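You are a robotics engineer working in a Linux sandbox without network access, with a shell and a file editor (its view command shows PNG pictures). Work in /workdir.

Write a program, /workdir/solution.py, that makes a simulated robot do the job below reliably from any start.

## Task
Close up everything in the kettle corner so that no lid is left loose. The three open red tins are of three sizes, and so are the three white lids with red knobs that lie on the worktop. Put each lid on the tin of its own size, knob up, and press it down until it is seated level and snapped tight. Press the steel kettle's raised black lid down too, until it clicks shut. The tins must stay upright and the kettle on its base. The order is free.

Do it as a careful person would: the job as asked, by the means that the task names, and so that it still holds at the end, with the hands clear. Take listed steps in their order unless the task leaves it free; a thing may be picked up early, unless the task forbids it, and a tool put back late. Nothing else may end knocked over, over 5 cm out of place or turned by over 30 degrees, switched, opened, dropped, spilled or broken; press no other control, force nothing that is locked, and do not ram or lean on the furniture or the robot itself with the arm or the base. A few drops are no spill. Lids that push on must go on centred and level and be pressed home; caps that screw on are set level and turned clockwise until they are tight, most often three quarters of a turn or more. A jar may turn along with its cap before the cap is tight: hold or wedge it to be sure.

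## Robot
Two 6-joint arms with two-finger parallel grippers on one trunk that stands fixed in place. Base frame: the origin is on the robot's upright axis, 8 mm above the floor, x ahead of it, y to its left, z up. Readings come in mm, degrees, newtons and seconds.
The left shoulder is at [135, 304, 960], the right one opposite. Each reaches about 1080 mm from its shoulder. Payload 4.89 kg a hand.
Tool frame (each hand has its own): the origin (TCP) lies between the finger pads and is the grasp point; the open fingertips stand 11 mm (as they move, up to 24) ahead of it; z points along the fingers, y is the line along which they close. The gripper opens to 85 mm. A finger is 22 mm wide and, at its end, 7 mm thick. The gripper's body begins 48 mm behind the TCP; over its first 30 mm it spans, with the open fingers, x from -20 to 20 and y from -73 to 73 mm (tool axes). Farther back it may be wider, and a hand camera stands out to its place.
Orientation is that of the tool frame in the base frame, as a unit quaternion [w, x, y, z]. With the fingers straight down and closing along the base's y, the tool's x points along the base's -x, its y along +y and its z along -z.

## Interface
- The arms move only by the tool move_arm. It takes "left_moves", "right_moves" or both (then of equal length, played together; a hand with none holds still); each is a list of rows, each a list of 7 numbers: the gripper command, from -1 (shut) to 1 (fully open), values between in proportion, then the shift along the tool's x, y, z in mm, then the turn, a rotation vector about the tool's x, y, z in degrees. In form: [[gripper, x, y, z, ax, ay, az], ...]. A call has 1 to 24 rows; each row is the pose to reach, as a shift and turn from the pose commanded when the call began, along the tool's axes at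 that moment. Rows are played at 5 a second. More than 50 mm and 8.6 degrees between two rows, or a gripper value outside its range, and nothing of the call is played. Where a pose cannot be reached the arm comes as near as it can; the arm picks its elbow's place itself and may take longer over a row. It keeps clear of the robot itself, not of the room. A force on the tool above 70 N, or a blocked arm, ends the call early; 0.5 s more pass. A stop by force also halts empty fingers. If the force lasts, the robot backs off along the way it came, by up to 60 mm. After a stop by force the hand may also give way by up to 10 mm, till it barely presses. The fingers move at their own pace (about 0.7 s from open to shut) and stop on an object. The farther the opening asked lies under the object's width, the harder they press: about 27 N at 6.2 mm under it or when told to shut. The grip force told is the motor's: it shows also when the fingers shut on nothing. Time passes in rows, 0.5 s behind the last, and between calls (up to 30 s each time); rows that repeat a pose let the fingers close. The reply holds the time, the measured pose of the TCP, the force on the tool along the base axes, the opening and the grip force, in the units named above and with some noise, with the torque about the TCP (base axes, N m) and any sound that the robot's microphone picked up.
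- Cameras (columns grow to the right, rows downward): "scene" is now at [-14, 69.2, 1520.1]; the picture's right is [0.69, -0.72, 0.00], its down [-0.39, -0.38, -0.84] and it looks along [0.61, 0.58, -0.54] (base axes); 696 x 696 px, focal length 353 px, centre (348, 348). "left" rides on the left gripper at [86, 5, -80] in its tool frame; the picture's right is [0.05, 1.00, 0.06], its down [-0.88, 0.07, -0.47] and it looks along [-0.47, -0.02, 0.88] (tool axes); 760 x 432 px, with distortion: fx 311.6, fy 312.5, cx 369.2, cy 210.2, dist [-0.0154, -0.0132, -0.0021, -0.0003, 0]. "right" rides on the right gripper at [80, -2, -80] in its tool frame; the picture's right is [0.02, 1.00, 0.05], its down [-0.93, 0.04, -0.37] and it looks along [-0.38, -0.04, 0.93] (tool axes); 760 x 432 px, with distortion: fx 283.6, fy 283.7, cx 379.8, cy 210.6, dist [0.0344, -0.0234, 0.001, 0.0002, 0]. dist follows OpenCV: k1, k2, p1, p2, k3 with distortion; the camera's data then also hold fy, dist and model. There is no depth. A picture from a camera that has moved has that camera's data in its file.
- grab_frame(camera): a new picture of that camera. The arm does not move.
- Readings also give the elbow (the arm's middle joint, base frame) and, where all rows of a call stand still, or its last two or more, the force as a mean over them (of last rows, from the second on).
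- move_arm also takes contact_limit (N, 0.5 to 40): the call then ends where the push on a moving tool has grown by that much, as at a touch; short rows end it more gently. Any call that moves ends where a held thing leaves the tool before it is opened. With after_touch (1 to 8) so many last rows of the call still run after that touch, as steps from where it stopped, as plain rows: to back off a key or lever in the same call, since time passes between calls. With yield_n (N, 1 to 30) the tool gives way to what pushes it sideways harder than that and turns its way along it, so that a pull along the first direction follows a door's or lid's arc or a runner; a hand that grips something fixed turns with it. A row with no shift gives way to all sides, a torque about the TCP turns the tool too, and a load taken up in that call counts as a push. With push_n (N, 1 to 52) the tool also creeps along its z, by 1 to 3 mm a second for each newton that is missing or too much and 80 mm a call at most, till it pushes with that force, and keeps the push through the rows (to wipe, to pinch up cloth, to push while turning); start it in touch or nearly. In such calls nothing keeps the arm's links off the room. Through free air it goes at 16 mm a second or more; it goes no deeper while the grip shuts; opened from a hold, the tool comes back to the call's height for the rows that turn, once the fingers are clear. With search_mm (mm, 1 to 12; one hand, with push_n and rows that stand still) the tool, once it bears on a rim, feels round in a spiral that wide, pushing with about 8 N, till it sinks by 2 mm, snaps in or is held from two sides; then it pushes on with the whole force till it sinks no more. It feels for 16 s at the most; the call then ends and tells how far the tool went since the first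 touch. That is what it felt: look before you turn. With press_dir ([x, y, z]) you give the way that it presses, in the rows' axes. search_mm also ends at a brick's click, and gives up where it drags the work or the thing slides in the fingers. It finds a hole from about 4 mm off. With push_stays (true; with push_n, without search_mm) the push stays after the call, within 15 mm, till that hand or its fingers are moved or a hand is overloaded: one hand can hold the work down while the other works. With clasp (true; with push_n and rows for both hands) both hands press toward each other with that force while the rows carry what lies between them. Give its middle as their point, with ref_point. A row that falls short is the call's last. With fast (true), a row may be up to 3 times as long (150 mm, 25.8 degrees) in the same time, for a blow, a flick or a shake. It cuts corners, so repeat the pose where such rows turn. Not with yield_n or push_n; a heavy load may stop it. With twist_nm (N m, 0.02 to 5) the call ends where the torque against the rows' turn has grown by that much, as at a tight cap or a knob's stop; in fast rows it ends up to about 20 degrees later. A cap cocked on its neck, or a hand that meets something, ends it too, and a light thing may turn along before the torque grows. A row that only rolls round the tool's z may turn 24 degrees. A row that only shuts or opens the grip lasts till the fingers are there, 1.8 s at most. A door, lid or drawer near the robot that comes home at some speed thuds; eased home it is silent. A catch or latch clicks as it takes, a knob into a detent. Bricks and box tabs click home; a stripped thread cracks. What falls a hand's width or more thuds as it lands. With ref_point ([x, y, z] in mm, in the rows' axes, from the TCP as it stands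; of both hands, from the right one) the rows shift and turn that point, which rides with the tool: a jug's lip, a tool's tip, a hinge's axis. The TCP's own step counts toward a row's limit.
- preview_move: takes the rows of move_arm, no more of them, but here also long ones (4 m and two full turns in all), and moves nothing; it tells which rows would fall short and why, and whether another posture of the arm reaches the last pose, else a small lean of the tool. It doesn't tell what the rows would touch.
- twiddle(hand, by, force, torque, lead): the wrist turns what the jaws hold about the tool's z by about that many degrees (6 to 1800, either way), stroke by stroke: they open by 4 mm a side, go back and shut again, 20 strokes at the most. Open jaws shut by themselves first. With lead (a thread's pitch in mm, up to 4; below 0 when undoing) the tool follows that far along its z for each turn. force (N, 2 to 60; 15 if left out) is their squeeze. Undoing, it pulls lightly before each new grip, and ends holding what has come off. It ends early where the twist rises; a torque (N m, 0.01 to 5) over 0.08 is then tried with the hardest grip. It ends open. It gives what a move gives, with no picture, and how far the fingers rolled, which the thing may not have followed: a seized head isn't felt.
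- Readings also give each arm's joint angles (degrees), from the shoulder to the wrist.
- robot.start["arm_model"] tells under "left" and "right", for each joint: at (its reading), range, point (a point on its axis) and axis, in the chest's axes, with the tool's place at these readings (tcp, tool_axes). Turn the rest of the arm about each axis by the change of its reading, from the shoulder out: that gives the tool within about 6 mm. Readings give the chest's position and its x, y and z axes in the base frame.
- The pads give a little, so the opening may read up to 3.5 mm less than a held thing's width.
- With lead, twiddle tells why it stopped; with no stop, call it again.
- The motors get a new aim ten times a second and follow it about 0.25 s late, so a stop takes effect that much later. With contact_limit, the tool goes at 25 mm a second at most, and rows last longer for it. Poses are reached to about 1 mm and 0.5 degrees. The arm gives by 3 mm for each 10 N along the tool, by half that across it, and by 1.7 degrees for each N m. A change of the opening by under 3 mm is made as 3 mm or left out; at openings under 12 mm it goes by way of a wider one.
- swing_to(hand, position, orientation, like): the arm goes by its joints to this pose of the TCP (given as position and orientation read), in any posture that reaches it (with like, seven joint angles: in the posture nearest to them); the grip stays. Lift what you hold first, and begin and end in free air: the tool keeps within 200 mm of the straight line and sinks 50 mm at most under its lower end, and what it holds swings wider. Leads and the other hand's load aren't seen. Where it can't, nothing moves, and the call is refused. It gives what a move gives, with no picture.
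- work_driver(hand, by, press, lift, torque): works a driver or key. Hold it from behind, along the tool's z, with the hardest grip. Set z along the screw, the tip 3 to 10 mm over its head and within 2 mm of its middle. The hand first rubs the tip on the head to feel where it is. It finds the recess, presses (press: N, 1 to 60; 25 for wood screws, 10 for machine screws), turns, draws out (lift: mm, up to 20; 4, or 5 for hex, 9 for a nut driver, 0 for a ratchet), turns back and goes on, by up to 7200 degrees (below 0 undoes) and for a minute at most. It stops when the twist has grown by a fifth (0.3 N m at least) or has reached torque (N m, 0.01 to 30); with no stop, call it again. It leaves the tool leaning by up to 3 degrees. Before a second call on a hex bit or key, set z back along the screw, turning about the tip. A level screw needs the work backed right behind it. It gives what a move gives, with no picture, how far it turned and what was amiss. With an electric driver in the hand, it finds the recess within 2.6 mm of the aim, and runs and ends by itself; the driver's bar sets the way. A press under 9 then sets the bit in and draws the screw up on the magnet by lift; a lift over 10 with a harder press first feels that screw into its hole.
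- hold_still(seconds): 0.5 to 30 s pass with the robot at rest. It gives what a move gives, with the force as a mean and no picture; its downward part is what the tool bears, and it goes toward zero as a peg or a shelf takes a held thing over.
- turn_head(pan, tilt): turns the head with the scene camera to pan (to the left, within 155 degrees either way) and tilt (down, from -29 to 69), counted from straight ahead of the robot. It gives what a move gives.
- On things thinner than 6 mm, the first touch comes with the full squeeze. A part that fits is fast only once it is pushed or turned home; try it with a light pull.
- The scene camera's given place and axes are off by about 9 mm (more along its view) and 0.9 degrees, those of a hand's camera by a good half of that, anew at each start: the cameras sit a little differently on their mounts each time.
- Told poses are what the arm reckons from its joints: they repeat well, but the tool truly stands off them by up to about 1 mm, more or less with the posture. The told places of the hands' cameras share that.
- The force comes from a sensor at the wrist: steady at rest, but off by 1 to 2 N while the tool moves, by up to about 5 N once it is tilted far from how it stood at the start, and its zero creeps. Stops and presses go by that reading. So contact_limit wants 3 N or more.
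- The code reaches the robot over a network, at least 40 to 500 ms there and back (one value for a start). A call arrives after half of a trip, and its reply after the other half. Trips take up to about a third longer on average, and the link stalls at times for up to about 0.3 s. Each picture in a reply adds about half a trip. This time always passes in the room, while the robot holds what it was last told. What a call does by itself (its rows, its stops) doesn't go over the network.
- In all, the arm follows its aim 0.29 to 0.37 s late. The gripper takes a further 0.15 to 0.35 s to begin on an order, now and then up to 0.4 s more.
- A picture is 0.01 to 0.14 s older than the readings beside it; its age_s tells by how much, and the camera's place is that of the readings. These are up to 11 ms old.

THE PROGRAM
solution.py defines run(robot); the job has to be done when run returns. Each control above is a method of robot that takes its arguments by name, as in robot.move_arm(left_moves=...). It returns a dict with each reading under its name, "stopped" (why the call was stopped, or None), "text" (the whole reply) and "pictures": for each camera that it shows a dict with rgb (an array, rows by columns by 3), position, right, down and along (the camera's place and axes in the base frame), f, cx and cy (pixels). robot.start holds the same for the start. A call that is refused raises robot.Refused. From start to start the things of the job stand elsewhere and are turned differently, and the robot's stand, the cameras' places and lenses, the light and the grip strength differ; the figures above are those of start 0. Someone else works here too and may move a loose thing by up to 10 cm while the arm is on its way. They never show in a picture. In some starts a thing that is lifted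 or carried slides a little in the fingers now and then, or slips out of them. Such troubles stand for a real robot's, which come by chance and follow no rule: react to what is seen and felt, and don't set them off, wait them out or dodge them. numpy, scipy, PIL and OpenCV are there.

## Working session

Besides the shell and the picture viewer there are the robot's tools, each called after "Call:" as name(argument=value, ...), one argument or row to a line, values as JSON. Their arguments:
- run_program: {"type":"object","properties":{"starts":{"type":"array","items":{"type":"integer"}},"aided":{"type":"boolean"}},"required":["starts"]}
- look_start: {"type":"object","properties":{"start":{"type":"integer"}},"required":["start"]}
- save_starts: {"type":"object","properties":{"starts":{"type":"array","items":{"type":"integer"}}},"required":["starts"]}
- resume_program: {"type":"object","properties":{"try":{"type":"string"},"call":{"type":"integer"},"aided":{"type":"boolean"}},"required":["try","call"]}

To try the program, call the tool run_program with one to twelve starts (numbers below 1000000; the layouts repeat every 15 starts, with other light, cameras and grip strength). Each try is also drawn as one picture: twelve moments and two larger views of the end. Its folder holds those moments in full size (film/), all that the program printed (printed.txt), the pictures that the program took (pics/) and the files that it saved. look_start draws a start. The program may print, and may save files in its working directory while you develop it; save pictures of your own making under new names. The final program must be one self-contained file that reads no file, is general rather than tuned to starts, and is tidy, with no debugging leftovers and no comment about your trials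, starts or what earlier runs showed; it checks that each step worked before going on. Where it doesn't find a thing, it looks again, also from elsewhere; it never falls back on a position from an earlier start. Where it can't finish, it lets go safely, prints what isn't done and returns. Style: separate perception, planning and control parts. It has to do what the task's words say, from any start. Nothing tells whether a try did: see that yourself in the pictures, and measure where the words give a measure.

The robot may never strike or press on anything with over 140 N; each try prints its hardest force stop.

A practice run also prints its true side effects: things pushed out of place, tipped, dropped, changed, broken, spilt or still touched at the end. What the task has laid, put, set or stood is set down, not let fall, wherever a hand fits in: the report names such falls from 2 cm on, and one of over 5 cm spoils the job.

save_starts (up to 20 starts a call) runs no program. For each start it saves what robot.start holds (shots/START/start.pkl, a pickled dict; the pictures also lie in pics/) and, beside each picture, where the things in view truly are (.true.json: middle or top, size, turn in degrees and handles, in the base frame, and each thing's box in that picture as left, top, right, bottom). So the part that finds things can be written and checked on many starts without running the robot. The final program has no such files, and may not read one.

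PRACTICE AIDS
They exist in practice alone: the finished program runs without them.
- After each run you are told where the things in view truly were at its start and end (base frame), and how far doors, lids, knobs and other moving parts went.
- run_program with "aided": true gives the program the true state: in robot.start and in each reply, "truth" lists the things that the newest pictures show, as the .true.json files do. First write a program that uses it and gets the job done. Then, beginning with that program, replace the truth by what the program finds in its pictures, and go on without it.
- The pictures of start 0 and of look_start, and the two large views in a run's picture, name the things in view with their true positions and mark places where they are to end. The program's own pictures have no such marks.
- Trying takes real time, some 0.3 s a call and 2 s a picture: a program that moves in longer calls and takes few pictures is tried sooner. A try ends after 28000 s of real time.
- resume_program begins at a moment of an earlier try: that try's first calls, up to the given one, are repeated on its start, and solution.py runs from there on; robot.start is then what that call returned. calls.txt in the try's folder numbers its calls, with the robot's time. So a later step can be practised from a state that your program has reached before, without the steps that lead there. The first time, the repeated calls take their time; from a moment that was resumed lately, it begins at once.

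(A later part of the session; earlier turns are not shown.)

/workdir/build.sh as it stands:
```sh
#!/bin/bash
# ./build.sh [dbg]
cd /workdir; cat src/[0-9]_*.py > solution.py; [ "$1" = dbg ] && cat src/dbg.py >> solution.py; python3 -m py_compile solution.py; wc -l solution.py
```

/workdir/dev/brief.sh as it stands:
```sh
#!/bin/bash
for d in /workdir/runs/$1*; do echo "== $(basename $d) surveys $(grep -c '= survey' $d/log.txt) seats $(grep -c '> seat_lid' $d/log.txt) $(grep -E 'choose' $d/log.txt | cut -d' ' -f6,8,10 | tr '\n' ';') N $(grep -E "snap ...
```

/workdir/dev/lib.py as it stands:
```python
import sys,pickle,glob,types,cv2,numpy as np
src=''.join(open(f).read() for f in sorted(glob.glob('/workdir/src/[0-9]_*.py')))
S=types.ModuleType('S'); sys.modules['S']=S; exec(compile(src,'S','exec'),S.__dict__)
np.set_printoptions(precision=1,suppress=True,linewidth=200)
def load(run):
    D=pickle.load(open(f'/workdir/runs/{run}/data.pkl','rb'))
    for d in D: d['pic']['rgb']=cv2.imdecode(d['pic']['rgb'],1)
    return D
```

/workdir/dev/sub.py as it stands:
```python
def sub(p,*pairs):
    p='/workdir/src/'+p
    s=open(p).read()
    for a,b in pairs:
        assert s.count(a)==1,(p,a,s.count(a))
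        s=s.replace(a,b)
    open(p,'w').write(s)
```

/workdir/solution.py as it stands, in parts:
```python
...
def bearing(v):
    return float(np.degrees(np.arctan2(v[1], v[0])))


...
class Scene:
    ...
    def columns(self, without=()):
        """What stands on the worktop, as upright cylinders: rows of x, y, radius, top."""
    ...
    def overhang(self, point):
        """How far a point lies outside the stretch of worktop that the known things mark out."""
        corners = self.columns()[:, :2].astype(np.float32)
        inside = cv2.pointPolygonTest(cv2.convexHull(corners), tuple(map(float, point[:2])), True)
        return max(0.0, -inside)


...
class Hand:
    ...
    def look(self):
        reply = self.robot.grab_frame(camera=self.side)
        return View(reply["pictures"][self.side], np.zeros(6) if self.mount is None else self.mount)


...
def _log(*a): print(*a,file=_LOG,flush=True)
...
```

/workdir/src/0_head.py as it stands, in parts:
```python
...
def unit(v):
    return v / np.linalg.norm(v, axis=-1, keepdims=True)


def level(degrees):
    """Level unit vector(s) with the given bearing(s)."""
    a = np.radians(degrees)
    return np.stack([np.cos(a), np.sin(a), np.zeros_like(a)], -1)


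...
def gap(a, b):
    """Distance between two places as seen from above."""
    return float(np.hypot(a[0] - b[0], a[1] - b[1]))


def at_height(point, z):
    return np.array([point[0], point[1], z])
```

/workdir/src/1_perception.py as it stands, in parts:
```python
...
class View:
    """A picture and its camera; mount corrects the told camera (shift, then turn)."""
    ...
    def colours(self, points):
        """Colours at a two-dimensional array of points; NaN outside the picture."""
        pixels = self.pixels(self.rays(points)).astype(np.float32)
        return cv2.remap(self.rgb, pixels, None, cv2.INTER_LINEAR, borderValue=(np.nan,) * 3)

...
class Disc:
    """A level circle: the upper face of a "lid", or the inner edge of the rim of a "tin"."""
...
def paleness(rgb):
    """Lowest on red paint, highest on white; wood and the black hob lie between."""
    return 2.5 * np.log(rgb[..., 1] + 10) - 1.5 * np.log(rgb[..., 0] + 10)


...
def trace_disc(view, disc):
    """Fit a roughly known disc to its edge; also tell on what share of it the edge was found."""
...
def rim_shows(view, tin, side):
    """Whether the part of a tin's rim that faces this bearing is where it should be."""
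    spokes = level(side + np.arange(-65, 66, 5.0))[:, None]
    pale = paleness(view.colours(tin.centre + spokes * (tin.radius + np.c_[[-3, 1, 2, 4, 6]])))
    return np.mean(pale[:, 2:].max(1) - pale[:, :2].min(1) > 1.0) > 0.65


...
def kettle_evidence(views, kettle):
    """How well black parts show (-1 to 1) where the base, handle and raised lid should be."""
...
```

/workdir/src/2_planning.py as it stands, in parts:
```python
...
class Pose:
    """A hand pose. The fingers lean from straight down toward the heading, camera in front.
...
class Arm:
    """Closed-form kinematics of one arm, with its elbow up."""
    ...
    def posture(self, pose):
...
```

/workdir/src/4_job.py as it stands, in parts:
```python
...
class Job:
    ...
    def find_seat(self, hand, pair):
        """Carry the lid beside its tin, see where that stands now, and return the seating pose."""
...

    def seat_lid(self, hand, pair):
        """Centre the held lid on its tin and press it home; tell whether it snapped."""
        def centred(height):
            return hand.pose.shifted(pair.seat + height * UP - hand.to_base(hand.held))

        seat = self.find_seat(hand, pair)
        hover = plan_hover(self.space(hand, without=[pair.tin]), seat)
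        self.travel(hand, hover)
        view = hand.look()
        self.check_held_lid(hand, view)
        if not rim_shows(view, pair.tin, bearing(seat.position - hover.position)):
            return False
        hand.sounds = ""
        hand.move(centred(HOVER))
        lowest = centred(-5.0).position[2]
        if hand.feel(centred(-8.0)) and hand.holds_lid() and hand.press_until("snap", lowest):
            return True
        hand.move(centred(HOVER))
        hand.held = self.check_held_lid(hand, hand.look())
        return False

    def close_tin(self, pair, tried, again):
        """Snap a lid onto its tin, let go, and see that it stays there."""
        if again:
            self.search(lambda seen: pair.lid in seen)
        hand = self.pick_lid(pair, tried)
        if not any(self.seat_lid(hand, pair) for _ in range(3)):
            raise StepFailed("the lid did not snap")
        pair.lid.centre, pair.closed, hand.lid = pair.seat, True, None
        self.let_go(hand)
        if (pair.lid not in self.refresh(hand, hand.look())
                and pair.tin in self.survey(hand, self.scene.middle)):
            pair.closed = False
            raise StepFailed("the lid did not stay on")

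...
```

View /tmp/v.png

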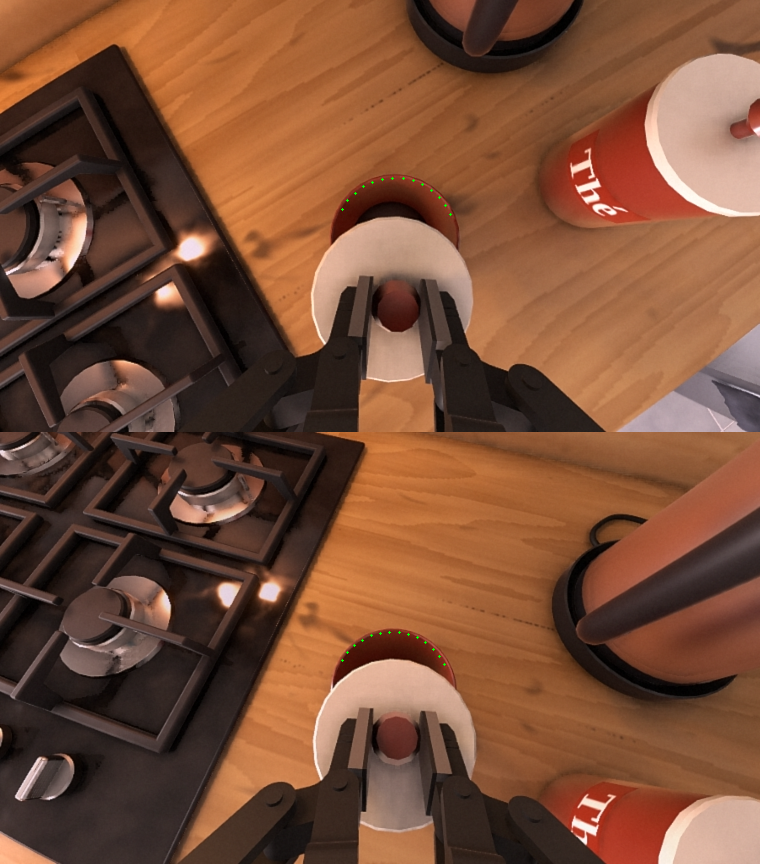

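```bash
cd /workdir && cat > dev/margins.py <<'E'
import sys,os; sys.path.insert(0,'/workdir/dev')
from lib import *
np.set_printoptions(precision=2)
def test(v,c,r,side,th):
    spokes = S.level(side + np.arange(-65, 66, 5.0))[:, None]
    pale = S.paleness(v.colours(c + spokes * (r + np.c_[[-3,1,2, 4, 6]])))
    return np.mean(pale[:, 2:].max(1) - pale[:, :2].min(1) > th)
def feats(view,disc):
    spokes = S.level(np.arange(0, 360, 10.0))[:, None]; T=S.typical; P=S.paleness; Rr=S.redness
    rgb = view.colours(disc.centre + spokes * disc.radius * np.c_[[0.55, 0.7, 0.85, 1.25]])
    face, border, outside = rgb[:, :3], rgb[:, 2], rgb[:, 3]
    pale, red = T(P(border)), T(Rr(border))
    if disc.kind == "tin": return [red, T(P(outside)) - pale]
    knob = view.colours(disc.centre + S.KNOB_TOP * S.UP + spokes * np.c_[[2.0, 5.0]])
    return [-T(np.abs(P(face) - T(P(face)))), pale - T(P(outside)), pale - T(P(knob)), T(Rr(knob)) - red]
V=[]; F={'tin':[],'lid':[]}; N={'tin':[],'lid':[]}
for run in sorted(os.listdir('runs')):
    if run[:3] in sys.argv[1:] and os.path.exists(f'runs/{run}/data.pkl'):
        for i,d in enumerate(load(run)):
            if d.get('mount') is None: continue
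            v=S.View(d['pic'],d['mount'])
            if 'rim' in d: V.append((run,i,v,*d['rim']))
            for k,c,r in d['discs']:
                if d.get('radius')==r: continue
                if k=='tin' and any(k2=='lid' and S.gap(c,c2)<60 for k2,c2,_ in d['discs']): continue
                disc,share=S.trace_disc(v,S.Disc(k,c,r))
                if share>0.62 and S.gap(disc.centre,c)<4: F[k].append(feats(v,disc)); N[k].append((run,i,d['who']))
for th in (1.0,0.7,0.5,0.4):
    t=np.array([test(*x[2:],th) for x in V]); print(th,len(t),[(V[i][0],V[i][1],round(float(t[i]),2)) for i in np.argsort(t)[:3]])
    print('   false pass',[ (s,round(float(np.mean([test(v,c+s*S.level(a),r,side,th)>.65 for _,_,v,c,r,side in V for a in range(0,360,30)])),3)) for s in (4,6,8,12,20,40,80)])
for k in F:
    A=np.array(F[k]); print(k,len(A)); print(np.nanpercentile(A,[0,0.5,2,5,50],axis=0))
    for j in range(A.shape[1]): print([ (*N[k][i],round(float(A[i,j]),2)) for i in np.argsort(A[:,j])[:4]])
E
python3 dev/margins.py 009 010 011 014 017
```

```text
1.0 85 [('017_start115', 32, 0.3), ('017_start115', 34, 0.3), ('017_start115', 30, 0.33)]
   false pass [(4, 0.951), (6, 0.551), (8, 0.079), (12, 0.004), (20, 0.0), (40, 0.0), (80, 0.001)]
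0.7 85 [('017_start115', 34, 0.85), ('017_start115', 30, 0.85), ('017_start115', 32, 0.85)]
   false pass [(4, 0.978), (6, 0.722), (8, 0.28), (12, 0.011), (20, 0.0), (40, 0.0), (80, 0.008)]
0.5 85 [('017_start115', 30, 0.96), ('011_start105', 10, 1.0), ('011_start105', 22, 1.0)]
   false pass [(4, 0.992), (6, 0.813), (8, 0.452), (12, 0.067), (20, 0.002), (40, 0.0), (80, 0.011)]
0.4 85 [('011_start105', 10, 1.0), ('011_start105', 16, 1.0), ('011_start105', 22, 1.0)]
   false pass [(4, 0.996), (6, 0.869), (8, 0.522), (12, 0.116), (20, 0.011), (40, 0.0), (80, 0.016)]
tin 522
[[0.28 0.63]
 [0.87 1.81]
 [0.9  1.96]
 [0.96 2.06]
 [1.21 2.72]]
[('009_start3', 11, 'survey', 0.28), ('017_start113', 9, 'find_seat', 0.85), ('017_start113', 6, 'pick_lid', 0.86), ('017_start118', 15, 'find_seat', 0.88)]
[('009_start3', 11, 'survey', 0.63), ('011_start110', 12, 'pick_lid', 1.72), ('009_start9', 12, 'pick_lid', 1.8), ('009_start9', 17, 'close_tin', 1.81)]
lid 867
[[-1.17  0.43  0.57  0.09]
 [-0.22  0.54  0.73  0.2 ]
 [-0.13  0.59  0.88  0.3 ]
 [-0.09  0.63  1.14  0.34]
 [-0.04  0.86  2.    0.62]]
[('009_start3', 18, 'pick_lid', -1.17), ('014_start4', 41, 'survey', -0.34), ('009_start10', 18, 'survey', -0.25), ('011_start110', 9, 'find_seat', -0.23)]
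[('017_start119', 10, 'seat_lid', 0.43), ('010_start104', 10, 'seat_lid', 0.48), ('017_start119', 13, 'pick_lid', 0.53), ('017_start119', 7, 'pick_lid', 0.53)]
[('014_start0', 16, 'survey', 0.57), ('010_start101', 8, 'grip_knob', 0.62), ('017_start113', 11, 'close_tin', 0.7), ('014_start4', 32, 'close_tin', 0.7)]
[('009_start3', 7, 'survey', 0.09), ('014_start0', 16, 'survey', 0.16), ('010_start101', 8, 'grip_knob', 0.18), ('014_start4', 32, 'close_tin', 0.19)]
```

```bash
cd /workdir && python3 - <<'E'
import sys; sys.path.insert(0,'/workdir/dev')
from sub import sub
sub('1_perception.py',('''.min(1) > 1.0) > 0.65''','''.min(1) > 0.6) > 0.65'''))
sub('4_job.py',('''    def seat_lid(self, hand, pair):''','''    def seat_lid(self, hand, pair, again):'''),
('''        seat = self.find_seat(hand, pair)
        hover =''','''        before = pair.tin.centre
        seat = self.find_seat(hand, pair)
        steady = again and gap(before, pair.tin.centre) < 2
        hover ='''),
('''        if not rim_shows(view, pair.tin, bearing(seat.position - hover.position)):''',
'''        if not (steady or rim_shows(view, pair.tin, bearing(seat.position - hover.position))):'''),
('''any(self.seat_lid(hand, pair) for _ in range(3))''','''any(self.seat_lid(hand, pair, again=count > 0) for count in range(3))'''))
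E
cat > src/dbg_moved.py <<'E'

# recovery test: the believed place of a lid or tin is made wrong by 50..100 mm
_G=np.random.default_rng(); _done=set()
def _mislead(j,d):
    if d in _done: return
    _done.add(d); C=j.scene.columns([d])
    for _ in range(500):
        p=d.centre+_G.uniform(50,100)*level(_G.uniform(0,360))
        if (np.linalg.norm(C[:,:2]-p[:2],axis=1)-C[:,2]-d.radius).min()>20 and j.scene.overhang(p)<25 and min(gap(h.arm.base,p) for h in j.hands)<930:
            _log('!!! MISLEAD',d.kind,p-d.centre); d.centre=p; return
_pl=Job.pick_lid
def _p(j,pair,tried):
    _mislead(j,pair.lid); return _pl(j,pair,tried)
Job.pick_lid=_p
_fs=Job.find_seat
def _f(j,h,pair):
    _mislead(j,pair.tin); return _fs(j,h,pair)
Job.find_seat=_f
_tr=Job.travel
def _t(j,h,goal):
    _tr(j,h,goal)
    if _tb.extract_stack()[-2].name=='close_kettle':
        k=j.scene.kettle; _log('= kettle look',kettle_evidence([h.look()],k)); _D[-1]['kettle']=(k.foot,k.yaw,k.scale)
Job.travel=_t
E
./build.sh dbg; cat src/dbg_moved.py >> solution.py
```

```text
1452 solution.py
```

Call:
run_program(
  starts=[1,2,3,5,9,11],
  aided=true,
)

```text
start 1: the program ran to its end; ended at 335 s after 169 calls; force stops 0; side effects: none; picture: runs/018_start1/film.png
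truly, at the start (base frame, mm): tea tin middle [803.0, -118.0, 969.0], turned 173.0 degrees; salt tin middle [742.0, 126.0, 961.0], turned 86.0 degrees; sugar tin middle [707.0, -405.0, 976.0], turned -137.0 degrees; kettle lid middle [971.0, -167.0, 1197.0], turned to 82.0 degrees (shut 0.0, open 82.0)
truly, at the end (base frame, mm): tea tin middle [802.0, -118.0, 969.0], turned 173.0 degrees; salt tin middle [742.0, 127.0, 961.0], turned 86.0 degrees; sugar tin middle [706.0, -405.0, 976.0], turned -137.0 degrees; kettle lid middle [996.0, -209.0, 1141.0], turned to -0.0 degrees (shut 0.0, open 82.0)
truly, parts that move: kettle lid turns from 0 (shut) to 82 (open) degrees: 82 at the start, -0 to 82 on the way, -0 at the end; coffee maker lid turns from 0 (shut) to 95 (open) degrees: -0 at the start, -0 to -0 on the way, -0 at the end; front right hob knob turns from 0 (shut) to 180 (open) degrees: 0 at the start, 0 to 0 on the way, 0 at the end; kettle switch turns from 0 (shut) to 14 (open) degrees: 0 at the start, 0 to 0 on the way, 0 at the end; coffee maker switch turns from -18 (shut) to 18 (open) degrees: -18 at the start, -18 to -18 on the way, -18 at the end; top cutlery unit drawer slides from 0 (shut) to 475 (open) mm: 0 at the start, 0 to 0 on the way, 0 at the end; second cutlery unit drawer slides from 0 (shut) to 475 (open) mm: 0 at the start, 0 to 0 on the way, 0 at the end; toaster cancel button slides from 0 (shut) to 2 (open) mm: -0 at the start, -0 to -0 on the way, -0 at the end
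Closed the kettle.
Closed the tin of about 100 mm.
While closing the tin of about 90 mm: the lid is not where it was.
While closing the tin of about 90 mm: the tin is not where it was.
Closed the tin of about 90 mm.
Closed the tin of about 80 mm.
Everything is closed.

start 2: the program ran to its end; ended at 228 s after 121 calls; force stops 0; side effects: none; picture: runs/018_start2/film.png
truly, at the start (base frame, mm): tea tin middle [823.0, -69.0, 953.0], turned 175.0 degrees; salt tin middle [800.0, 173.0, 945.0], turned 87.0 degrees; sugar tin middle [657.0, -371.0, 960.0], turned -23.0 degrees; kettle lid middle [992.0, -112.0, 1181.0], turned to 82.0 degrees (shut 0.0, open 82.0)
truly, at the end (base frame, mm): tea tin middle [823.0, -69.0, 953.0], turned 175.0 degrees; salt tin middle [800.0, 172.0, 945.0], turned 87.0 degrees; sugar tin middle [657.0, -371.0, 960.0], turned -23.0 degrees; kettle lid middle [1019.0, -153.0, 1125.0], turned to -0.0 degrees (shut 0.0, open 82.0); sugar tin lid middle [657.0, -371.0, 1035.0], turned -132.0 degrees
truly, parts that move: kettle lid turns from 0 (shut) to 82 (open) degrees: 82 at the start, -0 to 82 on the way, -0 at the end; coffee maker lid turns from 0 (shut) to 95 (open) degrees: -0 at the start, -0 to -0 on the way, -0 at the end; kettle switch turns from 0 (shut) to 14 (open) degrees: 0 at the start, 0 to 0 on the way, 0 at the end; top cutlery unit drawer slides from 0 (shut) to 475 (open) mm: 0 at the start, 0 to 0 on the way, 0 at the end; coffee maker switch turns from -18 (shut) to 18 (open) degrees: -18 at the start, -18 to -18 on the way, -18 at the end; second cutlery unit drawer slides from 0 (shut) to 475 (open) mm: 0 at the start, 0 to 0 on the way, 0 at the end; toaster browning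 dial turns from 0 (shut) to 250 (open) degrees: 100 at the start, 100 to 100 on the way, 100 at the end; front right hob knob turns from 0 (shut) to 180 (open) degrees: 0 at the start, 0 to 0 on the way, 0 at the end
Closed the kettle.
Closed the tin of about 100 mm.
Closed the tin of about 90 mm.
Closed the tin of about 80 mm.
Everything is closed.

start 3: the program ran to its end; ended at 347 s after 164 calls; force stops 0; side effects: none; picture: runs/018_start3/film.png
truly, at the start (base frame, mm): tea tin middle [607.0, 541.0, 959.0], turned -139.0 degrees; salt tin middle [411.0, 761.0, 951.0], turned -102.0 degrees; sugar tin middle [671.0, 396.0, 966.0], turned 131.0 degrees; kettle lid middle [636.0, 749.0, 1187.0], turned to 82.0 degrees (shut 0.0, open 82.0)
truly, at the end (base frame, mm): tea tin middle [569.0, 526.0, 959.0], turned -140.0 degrees; salt tin middle [411.0, 761.0, 951.0], turned -102.0 degrees; sugar tin middle [671.0, 396.0, 966.0], turned 132.0 degrees; kettle lid middle [685.0, 746.0, 1131.0], turned to -0.0 degrees (shut 0.0, open 82.0); tea tin lid middle [569.0, 526.0, 1026.0], turned -104.0 degrees; sugar tin lid middle [671.0, 396.0, 1041.0], turned 179.0 degrees
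truly, parts that move: kettle lid turns from 0 (shut) to 82 (open) degrees: 82 at the start, -0 to 82 on the way, -0 at the end; coffee maker lid turns from 0 (shut) to 95 (open) degrees: -0 at the start, -0 to -0 on the way, -0 at the end; front right hob knob turns from 0 (shut) to 180 (open) degrees: 0 at the start, 0 to 0 on the way, 0 at the end; back right hob knob turns from 0 (shut) to 180 (open) degrees: 0 at the start, 0 to 0 on the way, 0 at the end; kettle switch turns from 0 (shut) to 14 (open) degrees: 0 at the start, 0 to 0 on the way, 0 at the end; coffee maker switch turns from -18 (shut) to 18 (open) degrees: -18 at the start, -18 to -18 on the way, -18 at the end; top cutlery unit drawer slides from 0 (shut) to 475 (open) mm: 0 at the start, 0 to 0 on the way, 0 at the end; second cutlery unit drawer slides from 0 (shut) to 475 (open) mm: 0 at the start, 0 to 0 on the way, 0 at the end
Closed the kettle.
Closed the tin of about 100 mm.
While closing the tin of about 90 mm: the tin is not where it was.
Closed the tin of about 90 mm.
While closing the tin of about 80 mm: the lid is not where it was.
Closed the tin of about 80 mm.
Everything is closed.

start 5: the program ran to its end; ended at 390 s after 207 calls; force stops 0; side effects: none; picture: runs/018_start5/film.png
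truly, at the start (base frame, mm): tea tin middle [587.0, -547.0, 956.0], turned 149.0 degrees; salt tin middle [719.0, -337.0, 948.0], turned -56.0 degrees; sugar tin middle [408.0, -673.0, 963.0], turned -45.0 degrees; kettle lid middle [718.0, -659.0, 1184.0], turned to 82.0 degrees (shut 0.0, open 82.0)
truly, at the end (base frame, mm): tea tin middle [583.0, -553.0, 956.0], turned 149.0 degrees; salt tin middle [716.0, -339.0, 948.0], turned -56.0 degrees; sugar tin middle [408.0, -672.0, 963.0], turned -45.0 degrees; kettle lid middle [716.0, -707.0, 1128.0], turned to -0.0 degrees (shut 0.0, open 82.0); tea tin lid middle [583.0, -553.0, 1023.0], turned 131.0 degrees
truly, parts that move: kettle lid turns from 0 (shut) to 82 (open) degrees: 82 at the start, -0 to 82 on the way, -0 at the end; coffee maker lid turns from 0 (shut) to 95 (open) degrees: -0 at the start, -0 to -0 on the way, -0 at the end; kettle switch turns from 0 (shut) to 14 (open) degrees: 0 at the start, 0 to 0 on the way, 0 at the end; front right hob knob turns from 0 (shut) to 180 (open) degrees: 0 at the start, 0 to 0 on the way, 0 at the end; coffee maker switch turns from -18 (shut) to 18 (open) degrees: -18 at the start, -18 to -18 on the way, -18 at the end; top cutlery unit drawer slides from 0 (shut) to 475 (open) mm: 0 at the start, 0 to 0 on the way, 0 at the end; second cutlery unit drawer slides from 0 (shut) to 475 (open) mm: 0 at the start, 0 to 0 on the way, 0 at the end; back right hob knob turns from 0 (shut) to 180 (open) degrees: 0 at the start, 0 to 0 on the way, 0 at the end
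Closed the kettle.
Closed the tin of about 100 mm.
While closing the tin of about 90 mm: the tin is not where it was.
Closed the tin of about 90 mm.
While closing the tin of about 80 mm: the tin is not where it was.
While putting a lid down: stopped in row 15 (right hand): the arm was blocked (forearm on something outside); the commanded pose is now the measured one.
While closing the tin of about 80 mm: stopped in row 7 (right hand): the arm was blocked (forearm on something outside); the commanded pose is now the measured one.
While closing the tin of about 80 mm: stopped in row 7 (right hand): the arm was blocked (forearm on something outside); the commanded pose is now the measured one.
Closed the tin of about 80 mm.
Everything is closed.

start 9: the program ran to its end; ended at 277 s after 135 calls; force stops 0; side effects: none; picture: runs/018_start9/film.png
truly, at the start (base frame, mm): tea tin middle [804.0, 17.0, 964.0], turned 177.0 degrees; salt tin middle [813.0, 167.0, 956.0], turned 36.0 degrees; sugar tin middle [699.0, -393.0, 971.0], turned -159.0 degrees; kettle lid middle [982.0, -72.0, 1192.0], turned to 82.0 degrees (shut 0.0, open 82.0)
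truly, at the end (base frame, mm): tea tin middle [804.0, 17.0, 964.0], turned 177.0 degrees; salt tin middle [813.0, 167.0, 956.0], turned 36.0 degrees; sugar tin middle [699.0, -394.0, 971.0], turned -159.0 degrees; kettle lid middle [1011.0, -111.0, 1136.0], turned to -0.0 degrees (shut 0.0, open 82.0)
truly, parts that move: kettle lid turns from 0 (shut) to 82 (open) degrees: 82 at the start, -0 to 82 on the way, -0 at the end; kettle switch turns from 0 (shut) to 14 (open) degrees: 0 at the start, 0 to 0 on the way, 0 at the end; top cutlery unit drawer slides from 0 (shut) to 475 (open) mm: 0 at the start, 0 to 0 on the way, 0 at the end; coffee maker lid turns from 0 (shut) to 95 (open) degrees: -0 at the start, -0 to -0 on the way, -0 at the end; coffee maker switch turns from -18 (shut) to 18 (open) degrees: -18 at the start, -18 to -18 on the way, -18 at the end; second cutlery unit drawer slides from 0 (shut) to 475 (open) mm: 0 at the start, 0 to 0 on the way, 0 at the end; toaster browning dial turns from 0 (shut) to 250 (open) degrees: 100 at the start, 100 to 100 on the way, 100 at the end; toaster lever slides from 0 (shut) to 72 (open) mm: -0 at the start, -0 to -0 on the way, -0 at the end
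Closed the kettle.
Closed the tin of about 100 mm.
While closing the tin of about 90 mm: the lid is not where it was.
Closed the tin of about 90 mm.
Closed the tin of about 80 mm.
Everything is closed.

start 11: the program ran to its end; ended at 259 s after 142 calls; force stops 0; side effects: none; picture: runs/018_start11/film.png
truly, at the start (base frame, mm): tea tin middle [311.0, 689.0, 967.0], turned 52.0 degrees; salt tin middle [437.0, 789.0, 960.0], turned 132.0 degrees; sugar tin middle [640.0, 341.0, 975.0], turned 5.0 degrees; kettle lid middle [682.0, 718.0, 1196.0], turned to 82.0 degrees (shut 0.0, open 82.0); tea tin lid middle [388.0, 580.0, 929.0], turned -108.0 degrees; sugar tin lid middle [500.0, 470.0, 929.0], turned -94.0 degrees
truly, at the end (base frame, mm): tea tin middle [312.0, 690.0, 967.0], turned 52.0 degrees; salt tin middle [456.0, 697.0, 960.0], turned 134.0 degrees; sugar tin middle [639.0, 341.0, 975.0], turned 7.0 degrees; kettle lid middle [730.0, 713.0, 1140.0], turned to -0.0 degrees (shut 0.0, open 82.0); sugar tin lid middle [639.0, 341.0, 1049.0], turned -93.0 degrees
truly, parts that move: kettle lid turns from 0 (shut) to 82 (open) degrees: 82 at the start, -0 to 82 on the way, -0 at the end; front right hob knob turns from 0 (shut) to 180 (open) degrees: 0 at the start, 0 to 0 on the way, 0 at the end; kettle switch turns from 0 (shut) to 14 (open) degrees: 0 at the start, 0 to 0 on the way, 0 at the end; coffee maker lid turns from 0 (shut) to 95 (open) degrees: -0 at the start, -0 to -0 on the way, -0 at the end; coffee maker switch turns from -18 (shut) to 18 (open) degrees: -18 at the start, -18 to -18 on the way, -18 at the end; top cutlery unit drawer slides from 0 (shut) to 475 (open) mm: 0 at the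 start, 0 to 0 on the way, 0 at the end; second cutlery unit drawer slides from 0 (shut) to 475 (open) mm: 0 at the start, 0 to 0 on the way, 0 at the end; toaster cancel button slides from 0 (shut) to 2 (open) mm: -0 at the start, -0 to -0 on the way, -0 at the end
Closed the kettle.
Closed the tin of about 100 mm.
Closed the tin of about 90 mm.
While closing the tin of about 80 mm: the tin is not where it was.
Closed the tin of about 80 mm.
Everything is closed.
```

```bash
cd /workdir && dev/brief.sh 018; grep -h -E "kettle look" runs/018*/log.txt; grep -c MISLEAD runs/018*/log.txt
```

```text
== 018_start1 surveys 4 seats 4 right 342 60;right 326 24;right 320 24;right 317 30;right 342 24;right 319 36;left 17 30;left 318 36; N 12 18 18 18  tilt3 tilt3 tilt5 tilt5 tilt5 
   TRUTH moved tea tin lid [756.0, -35.0, 933.0] [756.0, -36.0, 930.0] 0 None
== 018_start11 surveys 2 seats 4 left 63 40;left 68 24;left 76 24;left 118 24;left 136 24;left 238 30;left 242 24;left 127 6; N 18 12 12 18  tilt4 tilt1 tilt1 tilt2 tilt2 tilt2 tilt2 
   TRUTH moved salt tin [437.0, 789.0, 960.0] [434.0, 788.0, 960.0] 0 None
   TRUTH moved salt tin [434.0, 788.0, 960.0] [430.0, 788.0, 960.0] 0 None
   TRUTH moved salt tin lid [531.0, 768.0, 946.0] [531.0, 769.0, 929.0] 0 None
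   TRUTH moved salt tin [430.0, 788.0, 960.0] [456.0, 697.0, 960.0] 0 None
== 018_start2 surveys 2 seats 3 right 345 60;right 322 24;right 324 24;right 363 36;right 355 24;left 320 18;left 321 36; N 18 12 6 12  
== 018_start3 surveys 4 seats 4 left 67 40;left 105 24;left 98 24;left 122 24;left 153 24;left 164 30;left 242 30;left 87 18; N 18 12 18 12  
   TRUTH moved tea tin [607.0, 541.0, 959.0] [569.0, 526.0, 959.0] 0 None
   TRUTH moved tea tin lid [664.0, 567.0, 944.0] [659.0, 566.0, 920.0] 0 None
== 018_start5 surveys 5 seats 5 right 305 40;right 265 24;right 267 24;right 238 24;right 235 24;right 276 30;right 251 36;right 265 24;right 67 24;right 67 30;right 297 18; N 12 18 18  tilt2 tilt2 tilt2 tilt4 tilt4 tilt2 tilt2 
   TRUTH moved tea tin [587.0, -547.0, 956.0] [583.0, -553.0, 956.0] 0 None
   TRUTH moved tea tin lid [605.0, -466.0, 944.0] [599.0, -459.0, 917.0] 0 None
   TRUTH moved salt tin lid [549.0, -739.0, 995.0] [557.0, -739.0, 917.0] 0 None
  #126 t225.5 r n15  [546.4, -743.2, 1015.0] F [-0.4, -0.9, 3.4] op 22.9 STOP  row 15 (right hand): the arm was blocked (forearm on something outside); the commanded pose is now  {'stopped in row 15 (
  #148 t273.4 r n7  [557.6, -747.9, 1000.7] F [0.1, -0.4, -1.0] op 48.1 STOP  row 7 (right hand): the arm was blocked (forearm on something outside); the commanded pose is now t {'stopped in row 7 (ri
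  #168 t318.2 r n7  [556.4, -747.7, 1006.3] F [-0.5, -0.9, -0.9] op 48.8 STOP  row 7 (right hand): the arm was blocked (forearm on something outside); the commanded pose is now t {'stopped in row 7 (r
== 018_start9 surveys 3 seats 3 right 347 60;right 352 24;right 325 24;right 348 30;right 366 30;left 11 18;left 13 36; N 12 18 12 18  tilt2 
= kettle look [-0.   0.1  0.6]
= kettle look [ 0.6 -0.1  0.8]
= kettle look [-0.2 -0.4  0.7]
= kettle look [ 0.6 -0.3  0.7]
= kettle look [ 0.6 -0.1  0.4]
= kettle look [-0.2 -0.1  0.6]
runs/018_start1/log.txt:6
runs/018_start11/log.txt:6
runs/018_start2/log.txt:6
runs/018_start3/log.txt:6
runs/018_start5/log.txt:6
runs/018_start9/log.txt:6
```

```bash
cd /workdir && f(){ sed -n "$2p" runs/$1/log.txt | cut -c1-150; }; grep -n -m1 -A22 -B22 "TRUTH moved tea tin \[" runs/018_start3/log.txt | cut -c1-140 | sed -n 14,40p; echo; grep -n -B16 -A8 "#126 " runs/018_start5/log.txt | cut -c1-140; echo; grep -n -B6 -A28 -m1 "TRUTH moved salt tin \[" runs/018_start11/log.txt | cut -c1-140
```

```text
88-> find_seat
89-  #76 t167.5 l n20  [653.3, 527.5, 1088.9] F [0.1, -0.2, 0.2] op 22.8  
90-= check_held_lid #77 pic25 cpu0.0 held [-6.4  1.7 27.7] [-6.2  2.  27.6] l46.8e[1.4 1.4 1.5]
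91-= refresh #77 pic25 cpu0.1 
92-  #78 t171.3 l n11  [646.7, 526.9, 1259.4] F [0.4, 0.4, 0.0] op 22.8  
93-= check_held_lid #79 pic26 cpu0.0 held [-6.4  1.7 27.7] [-6.6  2.1 27.3] l46.8e[0.8 1.8 2. ]
94-= refresh #79 pic26 cpu0.1 
95-> let_go
96-> put_down
97:   TRUTH moved tea tin [607.0, 541.0, 959.0] [569.0, 526.0, 959.0] 0 None
98-  #80 t176.6 l n17  [672.7, 566.1, 972.5] F [0.7, -0.5, -0.2] op 21.6  
99-  #81 t178.4 l n15 {'contact_limit': 4.0} [672.9, 566.2, 965.5] F [-0.1, -0.5, 1.6] op 21.6 STOP  row 5 (left hand): the force on the too
100-   TRUTH moved tea tin lid [664.0, 567.0, 944.0] [659.0, 566.0, 920.0] 0 None
101-  #82 t180.0 l n1  [672.9, 566.2, 965.5] F [0.3, -0.2, 1.0] op 47.6  
102-  #83 t181.8 l n4  [672.8, 566.3, 1035.5] F [1.2, 0.1, -0.8] op 48.1  
103-  #84 t186.6 l n19  [430.1, 718.2, 1315.8] F [-0.2, -0.1, -0.2] op 47.6  
104-  #85 t188.5 l n1  [429.4, 719.0, 1315.7] F [0.1, -0.2, -0.6] op 0.0  
105-  #87 t192.0 l n10  [501.0, 627.6, 1315.5] F [-0.5, 0.2, -0.6] op 0.0  
106-  #89 t195.5 l n10  [597.2, 395.4, 1314.4] F [-1.2, 1.3, -0.8] op 0.0  
107-  #91 t198.6 l n8  [501.4, 364.7, 1314.2] F [-1.4, 0.3, -0.3] op 0.0  
108-  #93 t201.4 l n7  [441.2, 293.7, 1314.3] F [-1.8, -0.1, -0.8] op 0.0  
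109-  #95 t205.4 l n13  [491.9, 662.7, 1315.0] F [-1.2, 0.9, -0.9] op 0.0  
110-= survey #96 pic32 cpu3.0 left mount [ 0.3 -2.1 -5.5 -0.2  0.1 -0.2] top 905.1 t42.8e[ 1.5 -0.5  0.2] l51.9e[ 1.3 -1.5 -1.3] l46.8e[ 1.2
111-> pick_lid
112-= choose #96 pic32 cpu0.4 left heading 164 lean 30
113-  #97 t211.4 l n1  [491.9, 662.5, 1315.2] F [-1.3, 0.7, -0.7] op 48.8  
114-  #98 t217.0 l n23  [665.6, 564.1, 1067.8] F [0.2, -0.6, 1.0] op 48.8  

149-  #117 t205.6 r n2  [861.9, -491.8, 937.4] F [-1.1, 1.0, -0.4] op 48.5  
150-  #118 t207.5 r n1  [862.0, -491.8, 937.5] F [-1.1, 1.4, -0.3] op 22.9  
151-= check_held_lid #119 pic36 cpu0.0 held [-6.9 -0.  28.4] [-6.1  1.  28.1] l41.7e[-0.5 -1.   1.2]
152-  #120 t208.9 r n3  [861.6, -491.8, 962.8] F [-1.3, 0.7, -0.3] op 22.9  
153-> seat_lid
154-!!! MISLEAD tin [-40.3 -53.7   0. ]
155-> find_seat
156-  #121 t212.3 r n13  [785.1, -387.1, 1072.4] F [-0.3, 0.4, 0.1] op 22.9  
157-= check_held_lid #122 pic37 cpu0.0 held [-6.1  1.  28.1] [-5.8  0.9 27.9] l41.7e[-1.4 -1.8  1.8]
158-= refresh #122 pic37 cpu0.0 
159-  #123 t215.4 r n11  [761.1, -388.8, 1242.0] F [-0.6, 0.8, -0.7] op 22.9  
160-= check_held_lid #124 pic38 cpu0.0 held [-6.1  1.  28.1] [-5.6  2.1 28. ] l41.7e[-1.4 -1.5  1.4]tilt4
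161-= refresh #124 pic38 cpu0.0 l46.6e[-1.6 -1.2  0.2]
162-> let_go
163-> put_down
164-  #125 t221.5 r n24  [566.5, -699.7, 1241.2] F [-0.7, -0.4, -0.5] op 22.9  
165:  #126 t225.5 r n15  [546.4, -743.2, 1015.0] F [-0.4, -0.9, 3.4] op 22.9 STOP  row 15 (right hand): the arm was blocked (forearm on some
166-  #127 t228.8 r n24 {'contact_limit': 4.0} [546.2, -743.5, 1017.1] F [-0.1, 0.2, -0.9] op 22.9 STOP  row 10 (right hand): the arm was bl
167-   TRUTH moved salt tin lid [549.0, -739.0, 995.0] [557.0, -739.0, 917.0] 0 None
168-  #128 t230.4 r n1  [546.5, -743.6, 1016.8] F [-0.2, -1.8, -0.3] op 48.1  
169-  #129 t231.9 r n4  [546.7, -743.6, 1086.4] F [0.2, -0.8, -0.4] op 48.1  
170-  #130 t237.5 r n24  [545.0, -686.3, 1314.1] F [-0.8, 0.2, 0.0] op 48.1  
171-  #131 t240.4 r n11  [543.9, -657.3, 1314.2] F [-0.6, 0.2, -0.6] op 48.1  
172-  #132 t241.9 r n1  [543.8, -657.3, 1314.3] F [-0.8, 0.3, -0.4] op 0.0  
173-  #134 t244.7 r n10  [598.2, -553.6, 1314.0] F [-0.6, 0.3, -0.5] op 0.0  

126-  #94 t169.6 l n11  [471.9, 813.3, 1252.1] F [-1.7, 0.7, -0.9] op 22.6  
127-= check_held_lid #95 pic29 cpu0.0 held [-6.7  0.7 28.1] [-6.4  0.7 27.8] l41.6e[-0.2  0.8  0.3]
128-= refresh #95 pic29 cpu0.0 l46.6e[-0.7  0.6 -0.7]
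129-> let_go
130-> put_down
131-  #96 t174.9 l n18  [530.2, 774.0, 982.0] F [-1.6, 0.2, 0.0] op 22.6  
132:   TRUTH moved salt tin [437.0, 789.0, 960.0] [434.0, 788.0, 960.0] 0 None
133-  #97 t177.1 l n15 {'contact_limit': 4.0} [530.4, 774.3, 966.2] F [-1.7, 0.0, -0.2] op 22.6 STOP  row 8 (left hand): the force on the to
134-   TRUTH moved salt tin [434.0, 788.0, 960.0] [430.0, 788.0, 960.0] 0 None
135-   TRUTH moved salt tin lid [531.0, 768.0, 946.0] [531.0, 769.0, 929.0] 0 None
136-  #98 t178.7 l n1  [530.3, 774.2, 966.3] F [-1.8, -0.1, -0.1] op 48.4  
137-  #99 t180.2 l n4  [530.0, 773.8, 1036.2] F [-1.3, 0.6, -0.5] op 48.4  
138-  #100 t185.8 l n24  [436.7, 730.2, 1324.4] F [-0.1, 0.6, -0.8] op 48.4  
139-  #101 t189.0 l n12  [378.4, 704.1, 1324.5] F [0.3, 0.4, 0.1] op 48.4  
140-  #102 t190.7 l n1  [378.5, 704.1, 1324.4] F [0.5, 0.4, 0.1] op 0.0  
141-  #104 t193.7 l n10  [451.2, 616.0, 1324.4] F [1.1, -0.4, -0.2] op 0.0  
142-  #106 t196.6 l n10  [549.5, 385.1, 1324.6] F [4.3, 0.6, -0.7] op 0.0  
143-  #108 t199.1 l n8  [454.5, 352.9, 1324.8] F [2.4, -0.4, 0.2] op 0.0  
144-  #110 t201.4 l n7  [404.0, 254.3, 1325.0] F [4.1, 0.2, 0.4] op 0.0  
145-  #112 t205.3 l n15  [477.7, 695.5, 1323.9] F [2.2, 0.2, -0.4] op 0.0  
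146-= survey #113 pic35 cpu3.0 left mount [-0.4 -0.1  1.4 -0.7  0.  -0.2] top 914.4 l51.7e[ 1.9  0.7 -2.1] l46.6e[-0.   0.5 -2.4] t37.5e[ 0.
147-> pick_lid
148-= choose #113 pic35 cpu0.4 left heading 127 lean 6
149-  #114 t210.5 l n1  [477.7, 695.4, 1323.9] F [2.1, 0.1, -0.4] op 48.0  
150-  #115 t214.9 l n18  [533.0, 768.7, 1074.0] F [0.3, 0.0, -0.1] op 48.0  
151-= refresh #116 pic36 cpu0.0 l41.6e[ 0.8  1.4 -1.6]
152-   TRUTH moved salt tin [430.0, 788.0, 960.0] [456.0, 697.0, 960.0] 0 None
153-  #117 t217.2 l n7  [532.8, 769.4, 974.0] F [0.5, 0.3, -0.1] op 48.0  
154-= refresh #118 pic37 cpu0.0 l41.6e[ 0.7  1.3 -1.6]
155-> grip_knob
156-  #119 t218.6 l n2  [532.7, 769.4, 967.9] F [0.4, 0.2, -0.6] op 48.0  
157-  #120 t221.5 l n15 {'contact_limit': 4.0} [532.7, 768.7, 943.5] F [0.6, -0.2, 0.7] op 48.0 STOP  row 12 (left hand): the force on the t
158-  #121 t222.6 l n2  [531.9, 769.5, 946.5] F [0.4, -0.1, -0.7] op 48.0  
159-  #122 t224.4 l n1  [531.9, 769.5, 946.7] F [0.3, 0.0, -0.5] op 23.0  
160-= check_held_lid #123 pic38 cpu0.0 held [-2.3  0.  28.7] [-1.   0.9 26.9] l41.6e[-0.4  1.2 -1.6]
```

View /workdir/runs/018_start5/film.png

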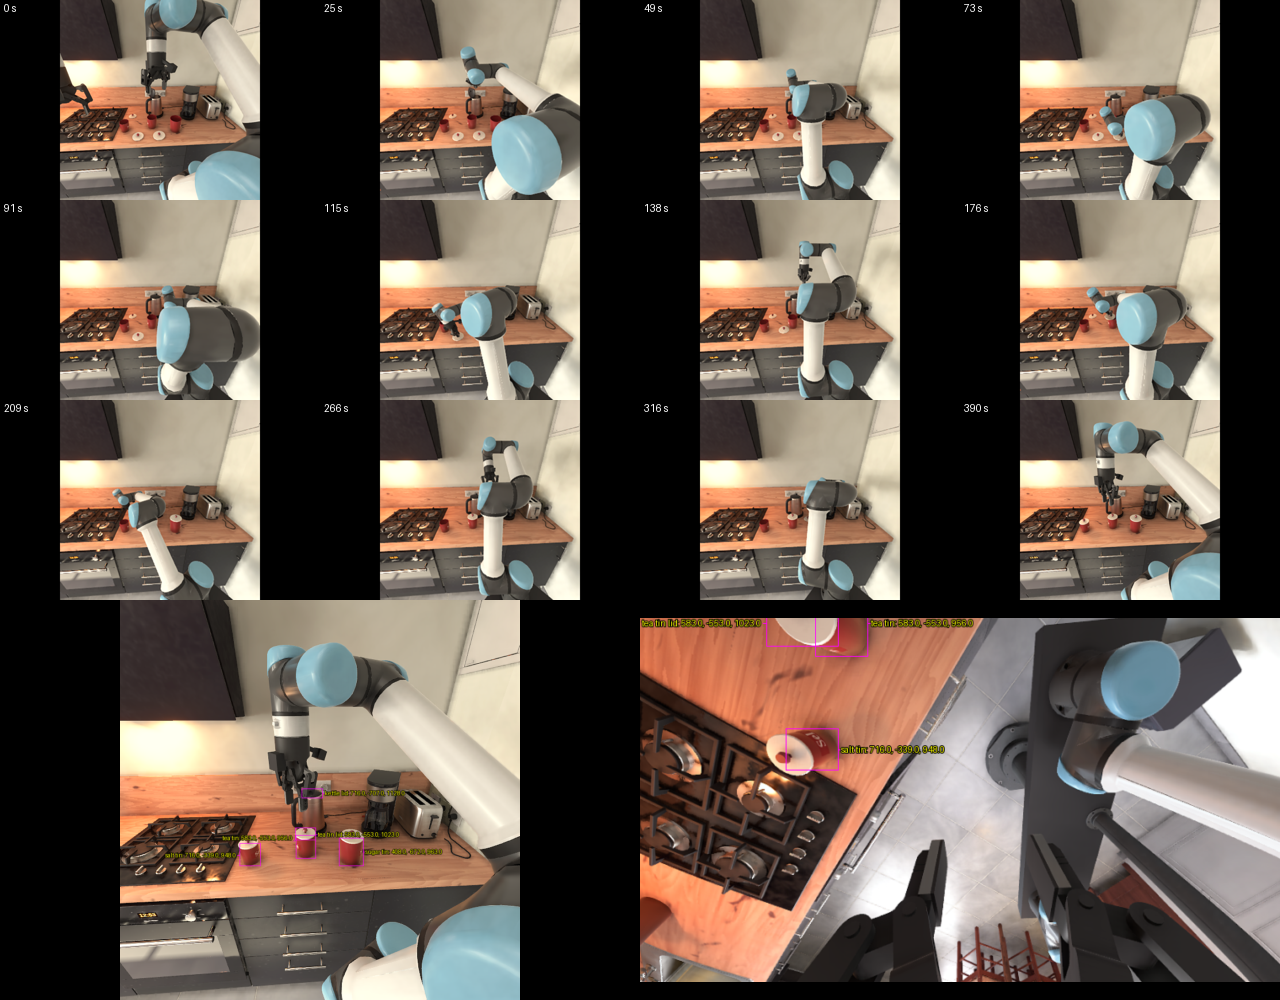

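```bash
cd /workdir && cat > /tmp/v.py <<'E'
import sys,os; sys.path.insert(0,'/workdir/dev')
from lib import *
L={}
for run in sorted(os.listdir('runs')):
    if run[:3] in('017','018','011'):
        D=load(run); T={}
        for d in D[::-1]: T.update(d['truth'])
        L.setdefault(int(run.split('start')[1])%15,{}).update({k:v for k,v in T.items()})
pickle.dump(L,open('dev/truths.pkl','wb'))
print(sorted(L)); print({k:v for k,v in L[4].items() if k in('filter coffee maker','coffee jug','kettle base')}); print(set(k for T in L.values() for k in T))
for s,T in sorted(L.items()):
    k=np.array(T['kettle base']['centre'])
    a,b=(np.array(T[n]['centre']) for n in ('tea tin lid','sugar tin lid')); u=S.unit(S.at_height(b-a,0)); n=np.cross(S.UP,u)
    print(s,[(m[:9],(np.array([u,n])@(T[m]['centre']-k)).round().tolist()) for m in T if m in('filter coffee maker','coffee jug','sugar tin')])
st=pickle.load(open('shots/5/start.pkl','rb')); arm=S.Arm(st,'right')
print(arm.posture(S.Pose(np.array([557.6,-747.9,1000.7]),67,24)).balls[5:],L[5].get('filter coffee maker'))
E
python3 /tmp/v.py
```

```text
[0, 1, 2, 3, 4, 5, 6, 7, 8, 9, 10, 11, 12, 13, 14]
{'kettle base': {'name': 'kettle base', 'centre': [1045.0, 116.0, 917.0], 'size': [172.0, 172.0, 23.0], 'yaw': 134.0, 'tilt': 0, 'foot_top_z': [906.0, 929.0]}, 'coffee jug': {'name': 'coffee jug', 'centre': [1000.0, -218.0, 1006.0], 'size': [179.0, 118.0, 141.0], 'yaw': 136.0, 'tilt': 0, 'foot_top_z': [936.0, 1076.0], 'handles': [[943.0, -162.0, 1016.0]]}, 'filter coffee maker': {'name': 'filter coffee maker', 'centre': [1062.0, -254.0, 1053.0], 'size': [160.0, 252.0, 295.0], 'yaw': -112.0, 'tilt': 0, 'foot_top_z': [906.0, 1201.0]}}
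{'sugar tin lid', 'filter coffee maker', 'toaster browning dial', 'coffee maker switch', 'oven temperature dial', 'salt tin lid', 'toaster lever', 'kettle base', 'kettle lid', 'steel kettle', 'top cutlery unit drawer', 'back right hob knob', 'second cutlery unit drawer', 'kettle switch', 'toaster', 'toaster cancel button', 'front left hob knob', 'kettle cord', 'back left hob knob', 'salt tin', 'tea tin lid', 'sugar tin', 'coffee maker lid', 'tea tin', 'coffee jug', 'front right hob knob'}
0 [('sugar tin', [172.0, -309.0]), ('coffee ju', [332.0, -54.0]), ('filter co', [370.0, 7.0])]
1 [('sugar tin', [254.0, -240.0]), ('coffee ju', [334.0, -41.0]), ('filter co', [370.0, 22.0])]
2 [('sugar tin', [255.0, -337.0]), ('coffee ju', [330.0, -67.0]), ('filter co', [370.0, -8.0])]
3 [('sugar tin', [216.0, -278.0]), ('coffee ju', [328.0, -77.0]), ('filter co', [371.0, -19.0])]
4 [('sugar tin', [299.0, -303.0]), ('coffee ju', [330.0, -69.0]), ('filter co', [370.0, -10.0])]
5 [('sugar tin', [171.0, -259.0]), ('coffee ju', [327.0, -77.0]), ('filter co', [370.0, -20.0])]
6 [('sugar tin', [235.0, -310.0]), ('coffee ju', [329.0, -71.0]), ('filter co', [371.0, -11.0])]
7 [('sugar tin', [172.0, -314.0]), ('coffee ju', [332.0, -56.0]), ('filter co', [371.0, 5.0])]
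8 [('sugar tin', [126.0, -280.0]), ('coffee ju', [325.0, -89.0]), ('filter co', [370.0, -32.0])]
9 [('sugar tin', [282.0, -312.0]), ('coffee ju', [327.0, -83.0]), ('filter co', [370.0, -25.0])]
10 [('sugar tin', [295.0, -296.0]), ('coffee ju', [325.0, -89.0]), ('filter co', [369.0, -33.0])]
11 [('sugar tin', [194.0, -331.0]), ('coffee ju', [329.0, -72.0]), ('filter co', [370.0, -13.0])]
12 [('sugar tin', [213.0, -291.0]), ('coffee ju', [331.0, -61.0]), ('filter co', [370.0, -0.0])]
13 [('sugar tin', [263.0, -363.0]), ('coffee ju', [329.0, -75.0]), ('filter co', [370.0, -16.0])]
14 [('sugar tin', [210.0, -277.0]), ('coffee ju', [332.0, -59.0]), ('filter co', [371.0, 2.0])]
[[ 323.2 -781.2 1264.4   58. ]
 [ 359.1 -832.2 1244.7   58. ]
 [ 411.1 -795.5 1244.7   58. ]
 [ 463.  -758.9 1244.7   58. ]
 [ 491.1 -798.7 1233.3   58. ]
 [ 519.1 -838.5 1221.8   58. ]] {'name': 'filter coffee maker', 'centre': [461.0, -980.0, 1051.0], 'size': [160.0, 252.0, 295.0], 'yaw': -158.0, 'tilt': 0, 'foot_top_z': [903.0, 1198.0]}
```

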